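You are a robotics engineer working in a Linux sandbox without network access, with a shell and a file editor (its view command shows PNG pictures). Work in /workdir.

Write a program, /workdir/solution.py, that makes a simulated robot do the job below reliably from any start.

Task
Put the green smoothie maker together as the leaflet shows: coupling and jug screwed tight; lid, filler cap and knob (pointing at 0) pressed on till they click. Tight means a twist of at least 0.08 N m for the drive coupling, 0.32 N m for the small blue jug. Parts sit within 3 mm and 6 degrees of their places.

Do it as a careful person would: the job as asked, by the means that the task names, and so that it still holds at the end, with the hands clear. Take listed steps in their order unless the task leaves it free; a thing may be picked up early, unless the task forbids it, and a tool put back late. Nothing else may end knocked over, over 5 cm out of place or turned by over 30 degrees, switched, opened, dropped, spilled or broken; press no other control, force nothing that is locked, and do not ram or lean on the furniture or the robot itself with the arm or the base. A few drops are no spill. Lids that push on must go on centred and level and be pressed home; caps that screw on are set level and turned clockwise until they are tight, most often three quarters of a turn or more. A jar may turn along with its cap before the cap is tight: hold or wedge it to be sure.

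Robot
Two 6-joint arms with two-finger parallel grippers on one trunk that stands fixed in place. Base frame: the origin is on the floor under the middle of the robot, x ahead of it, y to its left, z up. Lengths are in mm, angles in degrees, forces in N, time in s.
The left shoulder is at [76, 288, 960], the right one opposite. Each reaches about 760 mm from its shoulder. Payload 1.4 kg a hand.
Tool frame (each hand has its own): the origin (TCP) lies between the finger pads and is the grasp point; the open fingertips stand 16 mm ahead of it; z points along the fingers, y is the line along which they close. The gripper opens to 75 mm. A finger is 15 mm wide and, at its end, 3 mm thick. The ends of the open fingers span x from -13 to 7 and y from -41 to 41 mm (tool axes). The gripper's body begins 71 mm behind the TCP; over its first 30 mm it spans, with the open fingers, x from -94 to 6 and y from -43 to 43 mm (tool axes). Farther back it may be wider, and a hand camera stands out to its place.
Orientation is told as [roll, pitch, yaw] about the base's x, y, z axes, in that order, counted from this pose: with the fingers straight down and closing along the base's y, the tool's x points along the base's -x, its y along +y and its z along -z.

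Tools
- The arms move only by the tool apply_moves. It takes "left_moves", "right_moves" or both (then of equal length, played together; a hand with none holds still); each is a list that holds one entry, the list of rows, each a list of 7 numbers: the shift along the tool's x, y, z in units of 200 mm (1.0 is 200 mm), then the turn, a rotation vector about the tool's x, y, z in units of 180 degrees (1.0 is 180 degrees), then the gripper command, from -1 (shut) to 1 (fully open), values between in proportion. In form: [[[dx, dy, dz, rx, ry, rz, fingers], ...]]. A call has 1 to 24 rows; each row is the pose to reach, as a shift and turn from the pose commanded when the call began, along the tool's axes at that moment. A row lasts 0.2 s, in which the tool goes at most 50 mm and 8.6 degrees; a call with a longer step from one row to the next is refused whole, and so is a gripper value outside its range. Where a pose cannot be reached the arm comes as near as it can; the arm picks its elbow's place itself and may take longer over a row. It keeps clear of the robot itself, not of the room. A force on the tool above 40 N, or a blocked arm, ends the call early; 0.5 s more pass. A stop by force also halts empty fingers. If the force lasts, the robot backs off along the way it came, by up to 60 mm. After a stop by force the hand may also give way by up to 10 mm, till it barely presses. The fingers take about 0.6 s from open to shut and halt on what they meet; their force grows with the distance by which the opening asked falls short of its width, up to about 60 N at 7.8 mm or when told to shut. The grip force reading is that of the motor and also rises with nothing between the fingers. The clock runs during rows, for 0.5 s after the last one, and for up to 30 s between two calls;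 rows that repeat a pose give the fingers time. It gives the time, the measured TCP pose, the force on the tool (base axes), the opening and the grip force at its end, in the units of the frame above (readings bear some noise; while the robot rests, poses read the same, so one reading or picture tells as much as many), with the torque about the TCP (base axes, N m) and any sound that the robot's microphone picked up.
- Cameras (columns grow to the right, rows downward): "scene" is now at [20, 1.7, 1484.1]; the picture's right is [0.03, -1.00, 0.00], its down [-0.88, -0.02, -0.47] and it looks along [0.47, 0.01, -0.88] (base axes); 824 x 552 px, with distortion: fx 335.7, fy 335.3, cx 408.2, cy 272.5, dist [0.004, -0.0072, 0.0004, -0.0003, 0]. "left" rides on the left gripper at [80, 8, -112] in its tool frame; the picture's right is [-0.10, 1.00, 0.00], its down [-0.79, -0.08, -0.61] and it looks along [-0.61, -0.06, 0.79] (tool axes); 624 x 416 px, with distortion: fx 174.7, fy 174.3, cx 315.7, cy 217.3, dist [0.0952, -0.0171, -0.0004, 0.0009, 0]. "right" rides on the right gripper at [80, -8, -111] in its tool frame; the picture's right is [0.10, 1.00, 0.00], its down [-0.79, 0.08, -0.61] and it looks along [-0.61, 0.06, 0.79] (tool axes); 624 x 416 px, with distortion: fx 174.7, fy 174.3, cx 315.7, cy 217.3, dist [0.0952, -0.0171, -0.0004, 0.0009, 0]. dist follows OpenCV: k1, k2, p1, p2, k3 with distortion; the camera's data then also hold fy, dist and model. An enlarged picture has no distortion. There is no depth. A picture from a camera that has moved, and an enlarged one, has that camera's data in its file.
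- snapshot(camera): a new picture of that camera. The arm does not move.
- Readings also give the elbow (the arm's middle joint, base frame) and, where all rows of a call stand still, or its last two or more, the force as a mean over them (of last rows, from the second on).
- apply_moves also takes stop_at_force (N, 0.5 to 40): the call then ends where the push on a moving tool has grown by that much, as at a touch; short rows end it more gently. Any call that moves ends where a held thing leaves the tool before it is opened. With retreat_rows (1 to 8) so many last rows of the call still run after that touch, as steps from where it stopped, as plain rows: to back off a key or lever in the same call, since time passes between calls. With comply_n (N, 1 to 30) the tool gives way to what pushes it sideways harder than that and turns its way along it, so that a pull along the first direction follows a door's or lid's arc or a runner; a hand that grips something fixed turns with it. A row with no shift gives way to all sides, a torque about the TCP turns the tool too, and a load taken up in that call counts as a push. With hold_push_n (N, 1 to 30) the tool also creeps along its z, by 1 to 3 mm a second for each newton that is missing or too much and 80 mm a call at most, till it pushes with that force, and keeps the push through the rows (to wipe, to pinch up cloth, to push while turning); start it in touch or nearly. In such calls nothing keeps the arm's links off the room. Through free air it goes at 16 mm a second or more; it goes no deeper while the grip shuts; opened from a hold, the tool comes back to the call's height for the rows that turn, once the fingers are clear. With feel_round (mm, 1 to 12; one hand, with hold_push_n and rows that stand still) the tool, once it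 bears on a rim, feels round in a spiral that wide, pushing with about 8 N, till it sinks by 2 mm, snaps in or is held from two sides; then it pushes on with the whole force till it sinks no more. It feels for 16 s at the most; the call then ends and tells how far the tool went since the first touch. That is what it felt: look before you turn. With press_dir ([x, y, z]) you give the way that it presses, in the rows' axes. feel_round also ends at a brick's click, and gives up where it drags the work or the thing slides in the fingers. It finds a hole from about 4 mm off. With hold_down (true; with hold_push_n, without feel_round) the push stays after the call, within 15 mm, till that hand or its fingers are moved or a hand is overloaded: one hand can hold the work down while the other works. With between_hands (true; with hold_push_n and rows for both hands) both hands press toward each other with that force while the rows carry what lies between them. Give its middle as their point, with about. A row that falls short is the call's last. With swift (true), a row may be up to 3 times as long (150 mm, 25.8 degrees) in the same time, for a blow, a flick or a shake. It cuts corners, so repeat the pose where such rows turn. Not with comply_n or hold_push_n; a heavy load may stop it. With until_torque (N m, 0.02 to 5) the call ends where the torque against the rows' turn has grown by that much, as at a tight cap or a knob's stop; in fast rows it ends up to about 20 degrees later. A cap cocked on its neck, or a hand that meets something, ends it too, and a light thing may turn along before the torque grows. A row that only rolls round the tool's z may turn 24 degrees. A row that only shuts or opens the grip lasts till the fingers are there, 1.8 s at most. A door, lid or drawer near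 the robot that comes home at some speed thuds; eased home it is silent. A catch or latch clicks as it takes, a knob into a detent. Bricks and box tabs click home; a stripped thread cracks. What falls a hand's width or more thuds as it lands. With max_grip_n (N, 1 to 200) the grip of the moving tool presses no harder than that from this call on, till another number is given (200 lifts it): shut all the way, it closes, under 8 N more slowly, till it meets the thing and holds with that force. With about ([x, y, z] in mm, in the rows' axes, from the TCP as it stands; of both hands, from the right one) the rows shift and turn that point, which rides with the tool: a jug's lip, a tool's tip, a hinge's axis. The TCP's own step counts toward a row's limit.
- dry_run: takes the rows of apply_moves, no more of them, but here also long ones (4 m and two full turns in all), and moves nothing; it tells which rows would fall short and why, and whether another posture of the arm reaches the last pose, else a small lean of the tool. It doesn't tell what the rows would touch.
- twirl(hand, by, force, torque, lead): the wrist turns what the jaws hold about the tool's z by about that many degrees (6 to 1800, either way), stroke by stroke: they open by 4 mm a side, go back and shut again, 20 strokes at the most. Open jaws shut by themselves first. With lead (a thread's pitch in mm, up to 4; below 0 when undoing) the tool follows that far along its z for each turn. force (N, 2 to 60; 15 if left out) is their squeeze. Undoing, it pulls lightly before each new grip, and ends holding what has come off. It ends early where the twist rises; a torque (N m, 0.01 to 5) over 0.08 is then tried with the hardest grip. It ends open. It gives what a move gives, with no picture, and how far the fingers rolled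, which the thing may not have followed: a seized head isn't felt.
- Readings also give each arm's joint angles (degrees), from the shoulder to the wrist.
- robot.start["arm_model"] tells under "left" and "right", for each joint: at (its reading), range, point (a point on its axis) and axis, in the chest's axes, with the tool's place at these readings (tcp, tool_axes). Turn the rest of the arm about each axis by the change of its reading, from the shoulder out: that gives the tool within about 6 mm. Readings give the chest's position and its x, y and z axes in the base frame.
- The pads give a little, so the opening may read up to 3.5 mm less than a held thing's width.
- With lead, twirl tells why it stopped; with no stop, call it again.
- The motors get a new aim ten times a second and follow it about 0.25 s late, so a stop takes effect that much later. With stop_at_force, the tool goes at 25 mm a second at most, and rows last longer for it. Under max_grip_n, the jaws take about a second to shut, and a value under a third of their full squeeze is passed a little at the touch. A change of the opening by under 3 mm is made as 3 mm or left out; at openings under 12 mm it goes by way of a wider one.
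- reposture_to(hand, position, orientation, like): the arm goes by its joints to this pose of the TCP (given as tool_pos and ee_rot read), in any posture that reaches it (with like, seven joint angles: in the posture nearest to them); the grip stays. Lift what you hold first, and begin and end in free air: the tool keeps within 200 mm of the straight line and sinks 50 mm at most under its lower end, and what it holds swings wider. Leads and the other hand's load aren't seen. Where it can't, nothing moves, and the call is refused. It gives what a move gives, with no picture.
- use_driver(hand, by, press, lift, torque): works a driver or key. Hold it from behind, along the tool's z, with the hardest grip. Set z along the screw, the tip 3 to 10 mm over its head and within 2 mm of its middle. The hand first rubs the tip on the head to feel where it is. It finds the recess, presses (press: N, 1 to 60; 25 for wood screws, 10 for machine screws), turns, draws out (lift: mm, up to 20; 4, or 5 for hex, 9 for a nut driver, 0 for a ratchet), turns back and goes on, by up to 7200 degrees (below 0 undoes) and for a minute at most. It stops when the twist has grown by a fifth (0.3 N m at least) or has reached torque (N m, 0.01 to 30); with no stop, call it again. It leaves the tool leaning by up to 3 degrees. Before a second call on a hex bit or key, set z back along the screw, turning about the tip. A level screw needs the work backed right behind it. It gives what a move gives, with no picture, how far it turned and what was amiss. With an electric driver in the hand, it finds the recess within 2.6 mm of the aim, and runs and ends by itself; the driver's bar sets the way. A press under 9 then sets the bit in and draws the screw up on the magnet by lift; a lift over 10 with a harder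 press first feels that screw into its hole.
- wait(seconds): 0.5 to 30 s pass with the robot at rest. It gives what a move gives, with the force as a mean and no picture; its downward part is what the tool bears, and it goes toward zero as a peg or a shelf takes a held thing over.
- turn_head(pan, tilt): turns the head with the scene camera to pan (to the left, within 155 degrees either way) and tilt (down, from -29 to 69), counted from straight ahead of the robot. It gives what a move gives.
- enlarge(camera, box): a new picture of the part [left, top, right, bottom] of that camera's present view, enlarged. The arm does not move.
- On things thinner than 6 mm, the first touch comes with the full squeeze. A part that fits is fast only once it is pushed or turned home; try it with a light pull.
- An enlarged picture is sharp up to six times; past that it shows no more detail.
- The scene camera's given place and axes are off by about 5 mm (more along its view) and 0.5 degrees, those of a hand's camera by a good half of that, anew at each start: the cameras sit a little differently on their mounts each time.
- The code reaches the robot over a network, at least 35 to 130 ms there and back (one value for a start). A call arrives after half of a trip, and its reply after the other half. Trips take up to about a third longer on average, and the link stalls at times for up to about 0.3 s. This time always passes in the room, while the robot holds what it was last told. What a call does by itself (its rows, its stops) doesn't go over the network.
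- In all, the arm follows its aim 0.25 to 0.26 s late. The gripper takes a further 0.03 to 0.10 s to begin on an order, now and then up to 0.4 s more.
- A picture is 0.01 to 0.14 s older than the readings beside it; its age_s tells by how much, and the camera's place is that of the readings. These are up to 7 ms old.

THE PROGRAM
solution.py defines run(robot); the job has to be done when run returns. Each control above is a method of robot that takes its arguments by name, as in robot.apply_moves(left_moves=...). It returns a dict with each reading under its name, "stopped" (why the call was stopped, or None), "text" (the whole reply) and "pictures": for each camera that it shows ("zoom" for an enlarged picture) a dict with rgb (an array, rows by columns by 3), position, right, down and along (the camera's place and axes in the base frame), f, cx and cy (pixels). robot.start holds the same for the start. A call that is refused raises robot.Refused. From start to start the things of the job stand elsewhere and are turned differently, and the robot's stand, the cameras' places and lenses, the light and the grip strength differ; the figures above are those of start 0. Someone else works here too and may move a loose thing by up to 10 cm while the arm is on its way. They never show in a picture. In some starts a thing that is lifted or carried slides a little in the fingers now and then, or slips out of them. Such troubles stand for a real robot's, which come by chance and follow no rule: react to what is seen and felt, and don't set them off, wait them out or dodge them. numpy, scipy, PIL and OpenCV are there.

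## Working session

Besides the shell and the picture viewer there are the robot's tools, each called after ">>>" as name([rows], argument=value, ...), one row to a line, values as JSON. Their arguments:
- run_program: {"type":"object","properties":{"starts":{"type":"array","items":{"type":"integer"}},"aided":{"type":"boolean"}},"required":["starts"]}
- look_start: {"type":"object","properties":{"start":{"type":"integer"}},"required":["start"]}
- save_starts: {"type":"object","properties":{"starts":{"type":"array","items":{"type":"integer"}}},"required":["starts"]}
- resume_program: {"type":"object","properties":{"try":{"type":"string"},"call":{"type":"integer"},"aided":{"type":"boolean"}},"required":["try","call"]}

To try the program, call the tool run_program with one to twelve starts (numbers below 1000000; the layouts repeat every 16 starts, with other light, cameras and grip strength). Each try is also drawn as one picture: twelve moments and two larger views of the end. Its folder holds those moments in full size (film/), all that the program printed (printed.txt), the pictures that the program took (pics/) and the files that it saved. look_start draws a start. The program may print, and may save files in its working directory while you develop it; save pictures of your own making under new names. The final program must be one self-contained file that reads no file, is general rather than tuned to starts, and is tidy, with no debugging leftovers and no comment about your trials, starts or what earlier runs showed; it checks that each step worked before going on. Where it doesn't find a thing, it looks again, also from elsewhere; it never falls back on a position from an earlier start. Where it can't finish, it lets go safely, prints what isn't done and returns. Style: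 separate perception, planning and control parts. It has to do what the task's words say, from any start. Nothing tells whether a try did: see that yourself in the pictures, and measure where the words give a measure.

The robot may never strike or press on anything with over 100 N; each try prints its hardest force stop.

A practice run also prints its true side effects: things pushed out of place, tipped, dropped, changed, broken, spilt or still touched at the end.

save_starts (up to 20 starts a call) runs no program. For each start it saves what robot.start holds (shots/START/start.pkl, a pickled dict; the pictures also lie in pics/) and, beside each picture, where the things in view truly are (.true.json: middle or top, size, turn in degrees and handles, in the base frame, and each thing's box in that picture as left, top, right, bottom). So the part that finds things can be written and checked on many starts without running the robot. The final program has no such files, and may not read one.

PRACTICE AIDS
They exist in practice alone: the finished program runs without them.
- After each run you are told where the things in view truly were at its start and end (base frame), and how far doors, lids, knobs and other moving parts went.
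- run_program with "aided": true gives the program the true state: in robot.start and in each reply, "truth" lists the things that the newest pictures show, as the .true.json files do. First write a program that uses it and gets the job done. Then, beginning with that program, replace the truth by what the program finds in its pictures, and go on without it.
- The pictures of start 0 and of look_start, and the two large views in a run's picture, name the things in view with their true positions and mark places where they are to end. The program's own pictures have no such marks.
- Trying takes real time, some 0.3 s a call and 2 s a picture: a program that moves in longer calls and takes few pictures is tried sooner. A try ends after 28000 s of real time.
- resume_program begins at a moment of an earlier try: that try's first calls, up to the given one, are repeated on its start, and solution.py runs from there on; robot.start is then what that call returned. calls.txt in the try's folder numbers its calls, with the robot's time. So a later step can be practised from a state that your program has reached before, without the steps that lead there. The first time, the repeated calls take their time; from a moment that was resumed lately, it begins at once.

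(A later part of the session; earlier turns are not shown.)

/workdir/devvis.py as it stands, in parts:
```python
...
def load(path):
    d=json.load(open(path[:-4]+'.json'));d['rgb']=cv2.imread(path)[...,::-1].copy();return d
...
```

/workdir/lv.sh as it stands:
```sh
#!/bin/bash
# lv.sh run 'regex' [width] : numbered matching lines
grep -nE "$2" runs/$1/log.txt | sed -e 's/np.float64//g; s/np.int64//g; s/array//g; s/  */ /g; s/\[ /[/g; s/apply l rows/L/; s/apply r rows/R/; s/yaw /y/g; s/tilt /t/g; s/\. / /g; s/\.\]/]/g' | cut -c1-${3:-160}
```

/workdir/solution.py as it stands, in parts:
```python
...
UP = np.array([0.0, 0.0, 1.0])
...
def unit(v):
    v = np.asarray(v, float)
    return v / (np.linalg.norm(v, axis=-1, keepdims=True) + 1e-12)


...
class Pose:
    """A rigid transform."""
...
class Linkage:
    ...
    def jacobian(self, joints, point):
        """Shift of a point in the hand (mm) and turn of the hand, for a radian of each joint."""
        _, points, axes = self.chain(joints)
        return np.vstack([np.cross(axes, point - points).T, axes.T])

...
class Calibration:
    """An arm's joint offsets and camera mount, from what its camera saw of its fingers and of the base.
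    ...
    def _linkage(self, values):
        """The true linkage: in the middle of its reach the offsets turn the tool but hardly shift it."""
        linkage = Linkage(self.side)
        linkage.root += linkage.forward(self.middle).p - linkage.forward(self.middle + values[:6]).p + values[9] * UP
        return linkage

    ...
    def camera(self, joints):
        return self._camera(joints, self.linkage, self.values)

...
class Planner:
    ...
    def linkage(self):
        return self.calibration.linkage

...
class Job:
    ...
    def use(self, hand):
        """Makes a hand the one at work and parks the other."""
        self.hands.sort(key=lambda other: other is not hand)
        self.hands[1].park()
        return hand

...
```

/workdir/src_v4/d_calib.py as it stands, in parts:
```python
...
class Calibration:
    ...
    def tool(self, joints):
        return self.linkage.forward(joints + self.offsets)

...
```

>>> run_program(starts=[6,4])

```text
start 6: the program ran to its end; ended at 123 s after 198 calls; force stops 0; side effects: none; picture: runs/027_start6/film.png
truly, at the start (base frame, mm): green motor base middle [512.0, -16.0, 792.0], turned -74.0 degrees; jug foot middle [569.0, 348.0, 760.0], turned 132.0 degrees; sealing ring middle [528.0, 180.0, 754.0], turned -90.0 degrees; speed knob middle [423.0, 336.0, 753.0], turned 1.0 degrees; drive coupling middle [433.0, 180.0, 750.0], turned -90.0 degrees; small blue jug middle [498.0, -355.0, 819.0], turned 90.0 degrees; small black lid middle [408.0, -221.0, 759.0], turned -90.0 degrees; yellow filler cap middle [383.0, -384.0, 758.0], turned -90.0 degrees; baking tray middle [488.0, 240.0, 746.0], turned -90.0 degrees; baking tray middle [453.0, -299.0, 746.0], turned -90.0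 degrees
truly, at the end (base frame, mm): green motor base middle [512.0, -16.0, 792.0], turned -74.0 degrees; jug foot middle [569.0, 348.0, 760.0], turned 132.0 degrees; sealing ring middle [528.0, 180.0, 754.0], turned -90.0 degrees; speed knob middle [423.0, 336.0, 753.0], turned 1.0 degrees; drive coupling middle [433.0, 180.0, 750.0], turned -90.0 degrees; small blue jug middle [498.0, -355.0, 819.0], turned 90.0 degrees; small black lid middle [408.0, -221.0, 759.0], turned -90.0 degrees; yellow filler cap middle [383.0, -384.0, 758.0], turned -90.0 degrees; baking tray middle [488.0, 240.0, 746.0], turned -90.0 degrees; leaflet middle [793.0, 206.0, 873.0], turned -86.0 degrees; baking tray middle [453.0, -299.0, 746.0], turned -90.0 degrees

start 4: the program ran to its end; ended at 163 s after 256 calls; force stops 0; side effects: none; picture: runs/027_start4/film.png
truly, at the start (base frame, mm): green motor base middle [499.0, -116.0, 792.0], turned -96.0 degrees; jug foot middle [518.0, 157.0, 760.0], turned 171.0 degrees; sealing ring middle [546.0, 71.0, 754.0], turned -88.0 degrees; speed knob middle [444.0, 247.0, 753.0], turned -107.0 degrees; drive coupling middle [451.0, 67.0, 750.0], turned -88.0 degrees; small blue jug middle [601.0, -466.0, 819.0], turned 95.0 degrees; small black lid middle [499.0, -340.0, 759.0], turned -85.0 degrees; yellow filler cap middle [489.0, -505.0, 758.0], turned -85.0 degrees; baking tray middle [504.0, 129.0, 746.0], turned -88.0 degrees; baking tray middle [551.0, -414.0, 746.0], turned -85.0 degrees
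truly, at the end (base frame, mm): green motor base middle [499.0, -116.0, 792.0], turned -96.0 degrees; jug foot middle [518.0, 157.0, 760.0], turned 171.0 degrees; sealing ring middle [546.0, 71.0, 754.0], turned -88.0 degrees; speed knob middle [444.0, 247.0, 753.0], turned -107.0 degrees; drive coupling middle [451.0, 67.0, 750.0], turned -88.0 degrees; small blue jug middle [601.0, -466.0, 819.0], turned 95.0 degrees; small black lid middle [499.0, -340.0, 759.0], turned -85.0 degrees; yellow filler cap middle [489.0, -505.0, 758.0], turned -85.0 degrees; baking tray middle [504.0, 129.0, 746.0], turned -88.0 degrees; baking tray middle [551.0, -414.0, 746.0], turned -85.0 degrees; leaflet middle [811.0, 183.0, 873.0], turned -70.0 degrees
```

```bash
cd /workdir && cat > t41.py <<'EOF'
from solution import *
import pickle,sys
import matplotlib; matplotlib.use('Agg'); import matplotlib.pyplot as plt
EOF
python3 -c "import matplotlib" 2>&1; cat > t41.py <<'EOF'
from solution import *
import pickle,sys
np.set_printoptions(precision=2,suppress=True,linewidth=200,sign=' ',floatmode='fixed')
D=pickle.load(open(sys.argv[1]+'/exp.pkl','rb')); c=Calibration(1,Pose(*D['mount'])); c.values=D['values']; c.linkage=c._linkage(c.values)
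R=D['rows']; a0=R[0]['aim']; P=[c.camera(r['read'])@Pose(*r['rel'])@(100*UP) for r in R]; P=np.array(P); m=P.mean(0)
J=np.radians(c.linkage.jacobian(R[0]['read']+c.offsets,m))[:3]; t=unit(J[:,0]); o=np.cross(t,UP); print('mm/deg',np.linalg.norm(J,axis=0))
for r,p in zip(R,P):
    j=r['j']; print(j,'aim %5.2f rd %5.2f'%((r['aim']-a0)[j],(r['read']-a0)[j]),'| swing aim %5.2f reply %5.2f pic %5.2f'%((r['aim']-a0)[0],(r['reply']-a0)[0],(r['read']-a0)[0]),'| err tan %5.2f out %5.2f z %5.2f'%((p-m)@t,(p-m)@o,(p-m)[2]))
EOF
python3 t41.py runs/027_start6
```

```text
Traceback (most recent call last):
  File "<string>", line 1, in <module>
    import matplotlib
ModuleNotFoundError: No module named 'matplotlib'
mm/deg [ 10.18  10.09   8.07   4.87   3.45   1.08]
1 aim  0.00 rd -0.88 | swing aim  0.00 reply -0.00 pic -0.03 | err tan -1.06 out -0.26 z -0.45
1 aim  0.40 rd -0.66 | swing aim  0.00 reply  0.09 pic  0.05 | err tan -0.50 out -0.16 z -0.43
1 aim  0.80 rd -0.28 | swing aim  0.00 reply  0.02 pic  0.02 | err tan -0.80 out -0.34 z -0.71
1 aim -1.10 rd -0.35 | swing aim  0.00 reply -0.12 pic -0.11 | err tan -2.06 out  0.06 z  0.62
1 aim -1.50 rd -0.45 | swing aim  0.00 reply  0.06 pic  0.03 | err tan -0.76 out  0.24 z  0.63
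1 aim -1.90 rd -0.57 | swing aim  0.00 reply  0.04 pic  0.03 | err tan -0.72 out  0.13 z  0.14
1 aim -1.90 rd -0.60 | swing aim  0.00 reply  0.04 pic  0.03 | err tan -0.68 out  0.10 z  0.14
1 aim -1.90 rd -0.61 | swing aim  0.00 reply  0.05 pic  0.03 | err tan -0.78 out  0.10 z  0.21
1 aim -0.10 rd -0.64 | swing aim  0.00 reply  0.09 pic  0.04 | err tan -0.57 out -0.31 z -0.45
1 aim -0.90 rd -0.59 | swing aim  0.00 reply -0.02 pic -0.07 | err tan -1.99 out  0.38 z  0.33
0 aim  0.12 rd  0.10 | swing aim  0.12 reply  0.13 pic  0.10 | err tan -0.02 out  0.26 z -0.03
0 aim  0.24 rd  0.15 | swing aim  0.24 reply  0.17 pic  0.15 | err tan  0.38 out  0.27 z -0.08
0 aim  0.36 rd  0.25 | swing aim  0.36 reply  0.27 pic  0.25 | err tan  0.91 out  0.17 z  0.16
0 aim  0.48 rd  0.25 | swing aim  0.48 reply  0.25 pic  0.25 | err tan  0.93 out -0.07 z -0.12
0 aim  0.60 rd  0.37 | swing aim  0.60 reply  0.36 pic  0.37 | err tan  0.94 out  0.06 z  0.24
0 aim  0.72 rd  0.54 | swing aim  0.72 reply  0.50 pic  0.54 | err tan  1.08 out -0.04 z  0.18
0 aim  0.60 rd  0.53 | swing aim  0.60 reply  0.51 pic  0.53 | err tan  0.88 out -0.11 z -0.01
0 aim  0.48 rd  0.50 | swing aim  0.48 reply  0.47 pic  0.50 | err tan  0.58 out -0.12 z -0.04
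0 aim  0.36 rd  0.47 | swing aim  0.36 reply  0.47 pic  0.47 | err tan  0.12 out -0.16 z -0.32
0 aim  0.24 rd  0.30 | swing aim  0.24 reply  0.29 pic  0.30 | err tan -1.44 out -0.01 z  0.12
0 aim  0.12 rd  0.28 | swing aim  0.12 reply  0.27 pic  0.28 | err tan -1.71 out -0.16 z  0.02
0 aim  0.00 rd  0.23 | swing aim  0.00 reply  0.22 pic  0.23 | err tan -2.13 out -0.04 z -0.02
0 aim -0.12 rd  0.17 | swing aim -0.12 reply  0.18 pic  0.17 | err tan -2.25 out -0.13 z  0.16
0 aim -0.24 rd  0.05 | swing aim -0.24 reply  0.08 pic  0.05 | err tan -2.32 out -0.22 z -0.13
0 aim -0.36 rd -0.06 | swing aim -0.36 reply -0.06 pic -0.06 | err tan -2.07 out  0.06 z -0.12
0 aim -0.48 rd -0.23 | swing aim -0.48 reply -0.21 pic -0.23 | err tan -2.17 out -0.00 z  0.07
0 aim -0.60 rd -0.33 | swing aim -0.60 reply -0.33 pic -0.33 | err tan -2.43 out -0.13 z  0.29
0 aim -0.72 rd -0.38 | swing aim -0.72 reply -0.38 pic -0.38 | err tan -2.38 out -0.21 z  0.23
0 aim -0.60 rd -0.38 | swing aim -0.60 reply -0.37 pic -0.38 | err tan -2.36 out -0.14 z  0.15
0 aim -0.48 rd -0.38 | swing aim -0.48 reply -0.41 pic -0.38 | err tan -1.87 out  0.05 z  0.08
0 aim -0.36 rd -0.32 | swing aim -0.36 reply -0.34 pic -0.32 | err tan -1.49 out  0.14 z  0.06
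0 aim -0.24 rd -0.25 | swing aim -0.24 reply -0.22 pic -0.25 | err tan -0.69 out -0.21 z  0.15
0 aim -0.12 rd -0.17 | swing aim -0.12 reply -0.15 pic -0.17 | err tan  0.04 out -0.18 z  0.03
0 aim  0.00 rd -0.05 | swing aim  0.00 reply -0.04 pic -0.05 | err tan  0.95 out  0.58 z  0.55
4 aim  0.15 rd -0.03 | swing aim  0.00 reply -0.10 pic -0.07 | err tan  0.91 out  0.08 z -0.04
4 aim  0.30 rd  0.21 | swing aim  0.00 reply -0.13 pic -0.14 | err tan  0.47 out -0.19 z -0.03
4 aim  0.45 rd  0.20 | swing aim  0.00 reply -0.13 pic -0.14 | err tan  0.42 out -0.18 z -0.03
4 aim  0.60 rd  0.18 | swing aim  0.00 reply -0.09 pic -0.08 | err tan  0.90 out -0.14 z -0.07
4 aim  0.75 rd  0.29 | swing aim  0.00 reply -0.10 pic -0.11 | err tan  0.77 out -0.16 z -0.05
4 aim  0.60 rd  0.28 | swing aim  0.00 reply -0.05 pic -0.10 | err tan  0.79 out -0.21 z -0.04
4 aim  0.45 rd  0.28 | swing aim  0.00 reply -0.07 pic -0.12 | err tan  0.48 out -0.14 z  0.06
4 aim  0.30 rd  0.29 | swing aim  0.00 reply -0.15 pic -0.16 | err tan  0.14 out -0.24 z -0.26
4 aim  0.15 rd -0.11 | swing aim  0.00 reply -0.11 pic -0.06 | err tan  0.59 out  0.06 z -0.32
4 aim  0.00 rd -0.10 | swing aim  0.00 reply -0.06 pic -0.04 | err tan  0.84 out  0.10 z -0.09
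4 aim -0.15 rd -0.10 | swing aim  0.00 reply -0.09 pic -0.06 | err tan  0.56 out  0.11 z -0.09
4 aim -0.30 rd -0.09 | swing aim  0.00 reply -0.08 pic -0.06 | err tan  0.54 out  0.08 z -0.09
4 aim -0.45 rd -0.28 | swing aim  0.00 reply -0.05 pic -0.04 | err tan  0.60 out  0.01 z -0.01
4 aim -0.60 rd -0.27 | swing aim  0.00 reply -0.04 pic -0.04 | err tan  0.60 out  0.02 z  0.05
4 aim -0.75 rd -0.38 | swing aim  0.00 reply -0.11 pic -0.11 | err tan -0.33 out -0.13 z -0.26
4 aim -0.60 rd -0.38 | swing aim  0.00 reply -0.05 pic -0.06 | err tan  0.19 out -0.05 z -0.17
4 aim -0.45 rd -0.37 | swing aim  0.00 reply -0.05 pic -0.06 | err tan  0.18 out -0.06 z -0.11
4 aim -0.30 rd -0.18 | swing aim  0.00 reply -0.20 pic -0.16 | err tan -0.26 out -0.02 z  0.19
4 aim -0.15 rd -0.25 | swing aim  0.00 reply -0.10 pic -0.12 | err tan -0.14 out -0.19 z -0.07
4 aim -0.00 rd -0.26 | swing aim  0.00 reply -0.01 pic -0.03 | err tan  0.78 out  0.03 z -0.09
3 aim  0.15 rd -0.08 | swing aim  0.00 reply -0.02 pic -0.03 | err tan  0.76 out  0.06 z -0.18
3 aim  0.30 rd  0.27 | swing aim  0.00 reply -0.01 pic -0.02 | err tan  0.70 out  0.18 z  0.04
3 aim  0.45 rd  0.25 | swing aim  0.00 reply -0.00 pic -0.01 | err tan  0.77 out  0.16 z  0.14
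3 aim  0.60 rd  0.25 | swing aim  0.00 reply -0.05 pic -0.04 | err tan  0.62 out  0.06 z -0.09
3 aim  0.75 rd  0.21 | swing aim  0.00 reply  0.01 pic -0.01 | err tan  0.79 out  0.08 z  0.18
3 aim  0.60 rd  0.23 | swing aim  0.00 reply -0.03 pic -0.05 | err tan  0.44 out  0.02 z -0.03
3 aim  0.45 rd  0.27 | swing aim  0.00 reply -0.01 pic -0.02 | err tan  0.64 out  0.11 z  0.10
3 aim  0.30 rd  0.26 | swing aim  0.00 reply -0.01 pic -0.02 | err tan  0.61 out  0.09 z  0.09
3 aim  0.15 rd  0.21 | swing aim  0.00 reply -0.05 pic -0.06 | err tan  0.29 out  0.20 z  0.09
3 aim  0.00 rd  0.22 | swing aim  0.00 reply -0.07 pic -0.07 | err tan  0.15 out  0.21 z  0.09
3 aim -0.15 rd  0.27 | swing aim  0.00 reply -0.09 pic -0.07 | err tan  0.22 out  0.36 z -0.23
3 aim -0.30 rd  0.21 | swing aim  0.00 reply -0.09 pic -0.08 | err tan  0.03 out  0.30 z -0.19
3 aim -0.45 rd -0.87 | swing aim  0.00 reply  0.04 pic  0.03 | err tan  0.87 out  0.08 z  0.31
3 aim -0.60 rd -0.83 | swing aim  0.00 reply  0.02 pic -0.01 | err tan  0.56 out  0.16 z  0.26
3 aim -0.75 rd -0.82 | swing aim  0.00 reply -0.02 pic -0.00 | err tan  0.64 out  0.21 z -0.01
3 aim -0.60 rd -0.83 | swing aim  0.00 reply  0.02 pic -0.02 | err tan  0.41 out  0.20 z  0.23
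3 aim -0.45 rd -1.07 | swing aim  0.00 reply -0.00 pic -0.04 | err tan  0.24 out  0.05 z -0.26
3 aim -0.30 rd -0.85 | swing aim  0.00 reply  0.04 pic  0.02 | err tan  0.65 out -0.08 z -0.03
3 aim -0.15 rd -0.87 | swing aim  0.00 reply  0.02 pic  0.01 | err tan  0.56 out -0.11 z  0.06
3 aim  0.00 rd -0.84 | swing aim  0.00 reply  0.02 pic  0.00 | err tan  0.45 out -0.10 z -0.10
0 aim  0.50 rd  0.27 | swing aim  0.50 reply  0.29 pic  0.27 | err tan  1.05 out -0.03 z  0.19
1 aim  0.00 rd -0.65 | swing aim  0.50 reply  0.22 pic  0.24 | err tan  0.78 out -0.23 z -0.76
1 aim  0.40 rd -0.48 | swing aim  0.50 reply  0.30 pic  0.29 | err tan  0.83 out -0.15 z -0.49
1 aim  0.80 rd -0.16 | swing aim  0.50 reply  0.30 pic  0.31 | err tan  0.82 out -0.16 z -0.77
1 aim -1.10 rd -0.18 | swing aim  0.50 reply  0.36 pic  0.33 | err tan  0.68 out  0.10 z  0.25
1 aim -1.50 rd -0.70 | swing aim  0.50 reply  0.37 pic  0.38 | err tan  0.87 out  0.00 z  0.70
1 aim -1.90 rd -0.64 | swing aim  0.50 reply  0.35 pic  0.38 | err tan  0.90 out -0.03 z  0.31
1 aim -1.90 rd -0.67 | swing aim  0.50 reply  0.40 pic  0.38 | err tan  0.81 out -0.12 z  0.23
1 aim -1.90 rd -0.67 | swing aim  0.50 reply  0.40 pic  0.38 | err tan  0.81 out -0.06 z  0.31
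1 aim -0.10 rd -0.55 | swing aim  0.50 reply  0.41 pic  0.38 | err tan  0.51 out -0.22 z -0.60
1 aim -0.90 rd -0.48 | swing aim  0.50 reply  0.41 pic  0.41 | err tan  0.95 out  0.30 z  0.03
```

```bash
cd /workdir && grep -ln "feel_round" *.py src_v*/*.py | head -20; grep -l "feel_round" runs/*/log.txt runs/*/printed.txt 2>/dev/null | head; grep -h "feel_round" runs/*/log.txt | cut -c1-420 | head -20; python3 t41.py runs/027_start4 | cut -c1-22,60-
```

```text
exp_knob.py
exp_left.py
solution.py
src_v2/i_job.py
src_v3/i_hand.py
src_v4/i_hand.py
runs/011_start10/log.txt
runs/011_start12/log.txt
runs/011_start7/log.txt
  #57 t70.8 apply {'hold_push_n': 20, 'press_dir': [0.02, 0.04, 1.0], 'feel_round': 4} l rows 10 p[419.1  -6.6 808.6] F[-1.1  1.2  0.3] T[0.01, 0.02, -0.04] w30.6/58 STOP stopped in row 10 (left hand): it sank and bears again, or is held from two sides; the commanded pose is now the measured one the left tool went since the first touch: [-1.4, 1.2, -5.3] | stopped in row 10 (left hand): it sank and bears again, or is
  #55 t75.5 apply {'hold_push_n': 8, 'press_dir': [0.46, 0.01, 0.89], 'feel_round': 4} l rows 10 p[511.4  -4.2 858.7] F[-2.1  1.   9.8] T[0.04, 0.06, -0.01] w0.0/44  the left tool went since the first touch: [0.3, -0.4, 0.0]
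  #50 t69.8 apply {'hold_push_n': 6, 'press_dir': [0.59, 0.04, 0.81], 'feel_round': 3} l rows 10 p[503.6   1.9 851.4] F[-5.   4.3  5.9] T[-0.11, -0.1, 0.01] w27.2/27  the left tool went since the first touch: [0.1, -0.1, -0.8]
mm/deg [ 11.34  11.22 
1 aim  0.00 rd -1.67 |3 | err tan -1.53 out  1.51 z  0.71
1 aim  0.40 rd -1.45 |0 | err tan -1.33 out  1.26 z  0.01
1 aim  0.80 rd -0.59 |0 | err tan -1.00 out -1.57 z -0.54
1 aim -1.10 rd -2.19 |6 | err tan -0.60 out -5.38 z  4.56
1 aim -1.50 rd -1.93 |4 | err tan -0.31 out -11.98 z -4.17
1 aim -1.90 rd -0.52 |6 | err tan -0.59 out -10.53 z -13.44
1 aim -1.90 rd -0.52 |4 | err tan -0.61 out -1.50 z  0.29
1 aim -1.90 rd -0.49 |4 | err tan -0.61 out -1.48 z  0.31
1 aim -0.10 rd -0.88 |2 | err tan -1.47 out  0.99 z  0.43
1 aim -0.90 rd -2.71 |9 | err tan -0.90 out -2.93 z -1.80
0 aim  0.12 rd -0.02 |2 | err tan -0.07 out -7.62 z -7.87
0 aim  0.24 rd  0.06 |6 | err tan  0.45 out  0.94 z  0.64
0 aim  0.36 rd  0.11 |1 | err tan  0.84 out  1.77 z  0.58
0 aim  0.48 rd  0.17 |7 | err tan  0.92 out  1.95 z  0.46
0 aim  0.60 rd  0.32 |2 | err tan  0.92 out  1.79 z  0.26
0 aim  0.72 rd  0.47 |7 | err tan  0.77 out  0.71 z -0.27
0 aim  0.60 rd  0.46 |6 | err tan  0.66 out  0.72 z -0.08
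0 aim  0.48 rd  0.41 |1 | err tan  0.12 out  0.67 z  0.12
0 aim  0.36 rd  0.30 |0 | err tan -0.99 out  3.06 z 11.17
0 aim  0.24 rd  0.21 |1 | err tan -2.05 out -0.39 z  0.33
0 aim  0.12 rd  0.18 |8 | err tan -2.44 out  0.97 z  0.74
0 aim  0.00 rd  0.14 |4 | err tan -2.51 out  1.08 z  0.56
0 aim -0.12 rd  0.09 |9 | err tan -2.75 out  0.96 z  0.73
0 aim -0.24 rd  0.08 |8 | err tan -2.76 out  1.04 z  0.78
0 aim -0.36 rd -0.14 |4 | err tan -2.25 out  1.42 z  0.72
0 aim -0.48 rd -0.27 |7 | err tan -2.63 out  1.30 z  0.82
0 aim -0.60 rd -0.48 |8 | err tan -2.71 out  1.32 z  0.64
0 aim -0.72 rd -0.51 |1 | err tan -2.26 out  1.25 z  0.65
0 aim -0.60 rd -0.50 |0 | err tan -2.16 out  1.29 z  0.67
0 aim -0.48 rd -0.40 |0 | err tan -1.12 out  1.18 z  0.18
0 aim -0.36 rd -0.32 |2 | err tan -0.22 out  1.83 z  0.51
0 aim -0.24 rd -0.30 |0 | err tan -0.02 out  1.84 z  0.66
0 aim -0.12 rd -0.24 |4 | err tan  0.67 out  1.92 z  0.65
0 aim  0.00 rd -0.22 |2 | err tan  0.85 out  1.49 z  0.59
4 aim  0.15 rd  0.17 |4 | err tan  0.78 out  1.61 z  0.43
4 aim  0.30 rd  0.17 |3 | err tan  0.82 out  1.52 z  0.45
4 aim  0.45 rd  0.17 |2 | err tan  0.81 out  1.70 z  0.58
4 aim  0.60 rd  0.17 |2 | err tan  0.83 out  1.72 z  0.57
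4 aim  0.75 rd  0.24 |1 | err tan  1.00 out  1.76 z  0.53
4 aim  0.60 rd  0.24 |1 | err tan  0.94 out  1.69 z  0.53
4 aim  0.45 rd  0.26 |4 | err tan  0.53 out  1.50 z  0.69
4 aim  0.30 rd  0.24 |1 | err tan  0.76 out  1.36 z  0.46
4 aim  0.15 rd  0.17 |0 | err tan  0.65 out  1.24 z  0.39
4 aim  0.00 rd  0.16 |9 | err tan  0.70 out  1.25 z  0.51
4 aim -0.15 rd  0.16 |9 | err tan  0.65 out  1.28 z  0.46
4 aim -0.30 rd -0.01 |7 | err tan  0.56 out  1.08 z -0.09
4 aim -0.45 rd -0.01 |8 | err tan  0.37 out  1.09 z -0.16
4 aim -0.60 rd -0.06 |9 | err tan  0.23 out  0.57 z -0.20
4 aim -0.75 rd -0.07 |0 | err tan  0.00 out  0.62 z -0.12
4 aim -0.60 rd -0.07 |0 | err tan -0.01 out  0.63 z -0.11
4 aim -0.45 rd -0.08 |5 | err tan  0.52 out  0.52 z -0.53
4 aim -0.30 rd -0.06 |5 | err tan  0.40 out  1.13 z -0.20
4 aim -0.15 rd -0.03 |6 | err tan  0.25 out  1.23 z  0.35
4 aim -0.00 rd -0.03 |3 | err tan  0.59 out  1.14 z  0.16
3 aim  0.15 rd -1.58 |1 | err tan  0.77 out  1.19 z  0.06
3 aim  0.30 rd -1.44 |6 | err tan  0.28 out  1.34 z  0.10
3 aim  0.45 rd -1.27 |4 | err tan  0.35 out  0.92 z  0.58
3 aim  0.60 rd -1.18 |4 | err tan  0.39 out  1.02 z  0.53
3 aim  0.75 rd -0.12 |2 | err tan  0.51 out  1.57 z  0.59
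3 aim  0.60 rd -0.34 |2 | err tan  0.49 out  0.63 z -0.01
3 aim  0.45 rd -0.38 |2 | err tan  0.45 out  0.60 z  0.05
3 aim  0.30 rd -1.86 |2 | err tan  0.33 out  1.57 z  0.38
3 aim  0.15 rd -1.86 |2 | err tan  0.34 out  1.52 z  0.34
3 aim  0.00 rd -0.85 |3 | err tan  0.29 out  1.49 z  0.22
3 aim -0.15 rd -2.67 |3 | err tan  0.20 out  1.95 z  0.44
3 aim -0.30 rd -2.62 |2 | err tan  0.24 out  1.93 z  0.48
3 aim -0.45 rd -1.66 |1 | err tan  0.40 out  0.91 z  0.13
3 aim -0.60 rd -1.63 |4 | err tan -0.02 out  1.83 z  0.50
3 aim -0.75 rd -2.82 |1 | err tan  0.27 out  1.92 z  0.63
3 aim -0.60 rd -4.68 |9 | err tan  0.41 out  1.14 z  0.35
3 aim -0.45 rd -4.67 |9 | err tan  0.45 out  1.14 z  0.33
3 aim -0.30 rd -2.71 |9 | err tan  0.40 out  1.74 z  0.38
3 aim -0.15 rd -2.74 |8 | err tan  0.52 out  1.70 z  0.33
3 aim  0.00 rd -0.90 |0 | err tan  0.27 out  1.33 z  0.29
0 aim  0.50 rd  0.17 |7 | err tan  0.93 out  1.06 z -0.00
1 aim  0.00 rd -3.02 |7 | err tan  1.18 out  0.36 z  0.02
1 aim  0.40 rd  0.71 |6 | err tan  1.07 out -8.55 z -13.54
1 aim  0.80 rd -1.49 |6 | err tan  0.77 out  1.33 z -0.19
1 aim -1.10 rd -2.02 |7 | err tan  1.00 out -4.05 z -2.22
1 aim -1.50 rd -2.35 |0 | err tan  1.11 out -1.23 z 15.31
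1 aim -1.90 rd  0.38 |2 | err tan  1.10 out -9.15 z -1.60
1 aim -1.90 rd  0.24 |3 | err tan  1.12 out -9.23 z -1.57
1 aim -1.90 rd  0.27 |3 | err tan  1.07 out -9.20 z -1.57
1 aim -0.10 rd -2.76 |0 | err tan  0.80 out -5.32 z -7.13
1 aim -0.90 rd -1.69 |2 | err tan  0.78 out  0.97 z  0.50
```

```bash
cd /workdir && cat >> t41.py <<'EOF'
print()
T0=c.tool(a0).p
for r in R:
    if r['j'] in (1,3):
        d=c.tool(r['read']).p-T0; e=c.tool(r['aim']).p-T0; print(r['j'],'aim out %5.2f z %5.2f | read out %5.2f z %5.2f'%(e@o,e[2],d@o,d[2]),(r['read']-r['aim'])[1:4],'%.1f'%r['read'][2])
EOF
python3 t41.py runs/027_start6 | tail -41;  python3 t41.py runs/027_start4 | tail -41 | head -30
```

```text
1 aim out  0.00 z  0.00 | read out  1.15 z  5.97 [-0.88  0.61 -0.63] 59.4
1 aim out -0.71 z -3.90 | read out  0.88 z  4.17 [-1.06  0.53 -0.56] 59.3
1 aim out -1.45 z -7.79 | read out -0.07 z  0.38 [-1.08  0.52 -0.47] 59.3
1 aim out  1.82 z 10.75 | read out -0.05 z  1.17 [ 0.75  0.48 -0.39] 59.3
1 aim out  2.43 z 14.66 | read out -0.01 z  2.30 [ 1.05  0.42 -0.29] 59.2
1 aim out  3.02 z 18.58 | read out -0.26 z  3.75 [ 1.33  0.30 -0.03] 59.1
1 aim out  3.02 z 18.58 | read out -0.24 z  3.93 [ 1.30  0.33 -0.06] 59.1
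1 aim out  3.02 z 18.58 | read out -0.16 z  4.18 [ 1.29  0.30 -0.05] 59.1
1 aim out  0.17 z  0.98 | read out  0.75 z  4.15 [-0.54  0.48 -0.48] 59.3
1 aim out  1.51 z  8.79 | read out -0.10 z  4.91 [ 0.31  0.08  0.19] 58.9
3 aim out  0.93 z  8.52 | read out  0.93 z  6.22 [ 0.20  0.13 -0.23] 58.9
3 aim out  0.35 z  8.25 | read out  0.16 z  6.02 [ 0.25 -0.03 -0.03] 58.8
3 aim out -0.23 z  7.98 | read out  0.12 z  6.16 [ 0.22  0.01 -0.20] 58.8
3 aim out -0.82 z  7.72 | read out -0.06 z  5.84 [ 0.22  0.05 -0.35] 58.8
3 aim out -1.40 z  7.45 | read out -0.23 z  5.85 [ 0.18  0.14 -0.54] 58.9
3 aim out -0.82 z  7.72 | read out -0.33 z  5.67 [ 0.19  0.14 -0.37] 58.9
3 aim out -0.23 z  7.98 | read out -0.19 z  5.79 [ 0.21  0.07 -0.18] 58.8
3 aim out  0.35 z  8.25 | read out -0.19 z  5.81 [ 0.21  0.08 -0.04] 58.9
3 aim out  0.93 z  8.52 | read out  0.10 z  5.95 [ 0.22  0.05  0.06] 58.8
3 aim out  1.51 z  8.79 | read out  0.15 z  5.96 [ 0.23  0.03  0.22] 58.8
3 aim out  2.09 z  9.06 | read out  1.13 z  7.06 [ 0.29 -0.26  0.42] 58.5
3 aim out  2.66 z  9.33 | read out  1.12 z  7.14 [ 0.25 -0.19  0.51] 58.6
3 aim out  3.24 z  9.61 | read out  3.83 z  7.91 [ 0.14  0.18 -0.42] 59.0
3 aim out  3.82 z  9.88 | read out  3.70 z  7.43 [ 0.20  0.15 -0.23] 58.9
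3 aim out  4.39 z 10.16 | read out  3.77 z  7.19 [ 0.25  0.11 -0.07] 58.9
3 aim out  3.82 z  9.88 | read out  3.76 z  7.46 [ 0.20  0.14 -0.23] 58.9
3 aim out  3.24 z  9.61 | read out  3.30 z  6.37 [ 0.15  0.46 -0.62] 59.2
3 aim out  2.66 z  9.33 | read out  2.45 z  6.20 [ 0.12  0.48 -0.55] 59.3
3 aim out  2.09 z  9.06 | read out  2.37 z  6.33 [ 0.08  0.53 -0.72] 59.3
3 aim out  1.51 z  8.79 | read out  2.41 z  6.17 [ 0.12  0.48 -0.84] 59.3
1 aim out -0.02 z  0.00 | read out  0.92 z  3.44 [-0.65  0.69 -0.76] 59.5
1 aim out -0.73 z -3.90 | read out -0.15 z  2.19 [-0.88  0.50 -0.34] 59.3
1 aim out -1.47 z -7.79 | read out -0.53 z -0.68 [-0.96  0.46 -0.33] 59.2
1 aim out  1.80 z 10.75 | read out -0.36 z  0.64 [ 0.92  0.20 -0.06] 59.0
1 aim out  2.42 z 14.66 | read out  1.64 z  5.26 [ 0.80  0.44 -0.63] 59.2
1 aim out  3.00 z 18.58 | read out  0.87 z  4.87 [ 1.26  0.33 -0.32] 59.1
1 aim out  3.00 z 18.58 | read out  0.89 z  4.93 [ 1.23  0.36 -0.36] 59.1
1 aim out  3.00 z 18.58 | read out  1.00 z  5.17 [ 1.23  0.31 -0.33] 59.1
1 aim out  0.16 z  0.98 | read out  1.32 z  4.49 [-0.45  0.26 -0.40] 59.0
1 aim out  1.49 z  8.79 | read out  0.83 z  6.24 [ 0.42 -0.38  0.44] 58.4

1 aim out  0.00 z  0.00 | read out -1.80 z -3.10 [-1.67  3.96 -2.00] 23.1
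1 aim out -0.75 z -4.20 | read out -1.33 z -2.47 [-1.85  3.41 -1.77] 22.6
1 aim out -1.53 z -8.39 | read out -0.96 z -2.18 [-1.39  1.59 -0.77] 20.8
1 aim out  1.91 z 11.57 | read out  3.06 z 21.21 [-1.09  0.34 -0.12] 19.5
1 aim out  2.55 z 15.79 | read out  3.37 z 22.02 [-0.43 -0.33  0.21] 18.8
1 aim out  3.16 z 20.01 | read out -0.44 z  2.37 [ 1.38  0.53 -0.07] 19.7
1 aim out  3.16 z 20.01 | read out -1.75 z -0.26 [ 1.38  0.97 -0.09] 20.1
1 aim out  3.16 z 20.01 | read out -1.75 z -0.16 [ 1.41  0.87 -0.03] 20.0
1 aim out  0.18 z  1.05 | read out -0.19 z  0.22 [-0.78  1.77 -0.97] 20.9
1 aim out  1.58 z  9.47 | read out  3.58 z 20.04 [-1.81  1.72 -1.12] 20.9
3 aim out  1.00 z  9.20 | read out  0.38 z 12.18 [-1.99  3.44 -1.73] 22.6
3 aim out  0.42 z  8.93 | read out -0.09 z 11.14 [-1.87  3.36 -1.74] 22.5
3 aim out -0.16 z  8.66 | read out -4.69 z  3.43 [-1.89  4.60 -1.72] 23.8
3 aim out -0.74 z  8.40 | read out -4.61 z  3.43 [-1.79  4.41 -1.78] 23.6
3 aim out -1.33 z  8.13 | read out -4.14 z  4.08 [-0.91  2.49 -0.87] 21.7
3 aim out -0.74 z  8.40 | read out -2.79 z  8.83 [-1.40  2.61 -0.94] 21.8
3 aim out -0.16 z  8.66 | read out -2.78 z  8.97 [-1.45  2.68 -0.83] 21.8
3 aim out  0.42 z  8.93 | read out -1.66 z  4.26 [-1.67  4.25 -2.16] 23.4
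3 aim out  1.00 z  9.20 | read out -1.66 z  4.26 [-1.67  4.25 -2.01] 23.4
3 aim out  1.58 z  9.47 | read out -0.36 z  8.01 [-1.03  2.26 -0.85] 21.4
3 aim out  2.16 z  9.74 | read out -0.40 z  2.11 [-1.66  4.82 -2.52] 24.0
3 aim out  2.74 z 10.01 | read out -0.31 z  2.26 [-1.62  4.72 -2.32] 23.9
3 aim out  3.32 z 10.29 | read out  2.39 z 12.02 [-1.49  2.62 -1.21] 21.8
3 aim out  3.89 z 10.56 | read out  1.74 z  7.23 [-0.98  2.52 -1.03] 21.7
3 aim out  4.47 z 10.84 | read out  1.56 z  5.39 [-1.72  4.43 -2.07] 23.6
3 aim out  3.89 z 10.56 | read out  0.38 z  3.23 [-3.12  7.72 -4.08] 26.9
3 aim out  3.32 z 10.29 | read out  0.48 z  3.40 [-3.11  7.68 -4.22] 26.8
3 aim out  2.74 z 10.01 | read out  0.15 z  5.40 [-2.01  4.90 -2.41] 24.1
3 aim out  2.16 z  9.74 | read out  0.17 z  5.42 [-2.03  4.94 -2.59] 24.1
```

```bash
cd /workdir && for s in 113 118 120 126; do ./lv.sh 024_start$s '^(gauge jug|TROUBLE jug)' 150 | cut -d: -f2- | sed 's/gauge jug//' | tail -22; echo; done
```

```text
 est [-3.1 1.9 13.6] y0.1 t0.8 | true [-3.5 3.9 13 ] ] y-44.0 t1
 est [1.1 2.3 14.9] y0.4 t0.7 | true [-0.5 4.9 14 ] ] y-44.0 t1
 est [-1.9 -0.2 8.9] y0.1 t1.6 | true [-2.5 2.9 7 ] ] y-44.0 t1
 est [2.6 1.4 9.5] y0.3 t1.4 | true [1.5 4.9 8 ] ] y-44.0 t1
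 est [4.1 2.8 9.1] y0.4 t1.2 | true [3.5 3.9 8 ] ] y-44.0 t2
 est [3.7 2.3 8.9] y0.6 t1.1 | true [2.5 3.9 7 ] ] y-44.0 t2
 est [3.7 2.6 8.8] y0.5 t1.3 | true [3.5 3.9 7 ] ] y-44.0 t2
 est [3.8 2.8 8.6] y0.4 t1.5 | true [3.5 3.9 7 ] ] y-44.0 t2
 est [4.8 0.6 8.7] y0.6 t1.6 | true [4.5 2.9 7 ] ] y-44.0 t2
 est [5.2 0.6 8.6] y0.6 t1.3 | true [4.5 2.9 7 ] ] y-44.0 t2
TROUBLE jug the jug does not go in
 est [-0.9 0.1 11.2] y-0.4 t1.0 | true [-0.5 1.9 9 ] ] y-44.0 t1
 est [0.6 0.4 12.9] y-0.3 t1.0 | true [0.5 1.9 12 ] ] y-44.0 t1
 est [-1 -0.9 11.3] y-0.5 t1.5 | true [-0.5 0.9 10 ] ] y-44.0 t1
 est [2.1 1.7 9.1] y-0.5 t1.6 | true [2.5 2.9 7 ] ] y-44.0 t1
 est [0.5 -0.1 5 ] y-0.6 t2.1 | true [2.5 1.9 4 ] ] y-44.0 t2
 est [0.8 -0.4 5.2] y-0.9 t2.1 | true [2.5 1.9 4 ] ] y-44.0 t2

 est [-3.5 1.5 14.7] y0.0 t0.8 | true [-3.8 2.5 14 ] ] y-50.0 t1
 est [0.1 2.2 14.6] y0.1 t0.9 | true [-0.8 2.5 14 ] ] y-50.0 t0
 est [-1.1 0.7 10.5] y0.2 t1.5 | true [-0.8 2.5 9 ] ] y-50.0 t1
 est [1.4 0.9 8.6] y0.1 t1.5 | true [1.2 2.5 7 ] ] y-50.0 t1
 est [0.4 0.2 5.2] y0.2 t1.9 | true [1.2 1.5 3 ] ] y-50.0 t2
TROUBLE jug the arm can't get there

TROUBLE jug the seat of the jug is out of reach
 est [-0.6 2.1 19.8] y0.4 t0.1 | true [-0.8 1.9 20 ] y-104.0 t0
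 est [0.6 1 17.6] y0.5 t0.4 | true [0.2 1.9 17 ] y-104.0 t0
 est [0.4 0.8 11 ] y0.4 t0.8 | true [1.2 1.9 10 ] y-104.0 t1
 est [-1.7 -0.9 7.7] y0.4 t1.5 | true [-0.8 0.9 6 ] y-104.0 t1
 est [1.5 0.8 7.9] y-0.1 t1.4 | true [2.2 0.9 7 ] y-104.0 t1
 est [0.3 -0 4.7] y0.1 t1.8 | true [1.2 0.9 3 ] y-104.0 t1
TROUBLE jug the arm can't get there
TROUBLE jug the arm can't get there

 est [-2.5 -1.7 11.8] y-0.2 t0.8 | true [-1.6 -0.7 11 ] ] y-35.0 t0
 est [-0.7 -1 8.7] y0.1 t0.7 | true [-0.6 -0.7 8 ] ] y-35.0 t0
 est [-0.8 1.1 8.5] y0.4 t0.7 | true [-0.8 1 8 ] ] y-34.0 t0
 est [-0.4 1.1 4.5] y0.0 t1.1 | true [0.4 0.3 4 ] ] y-35.0 t0
```

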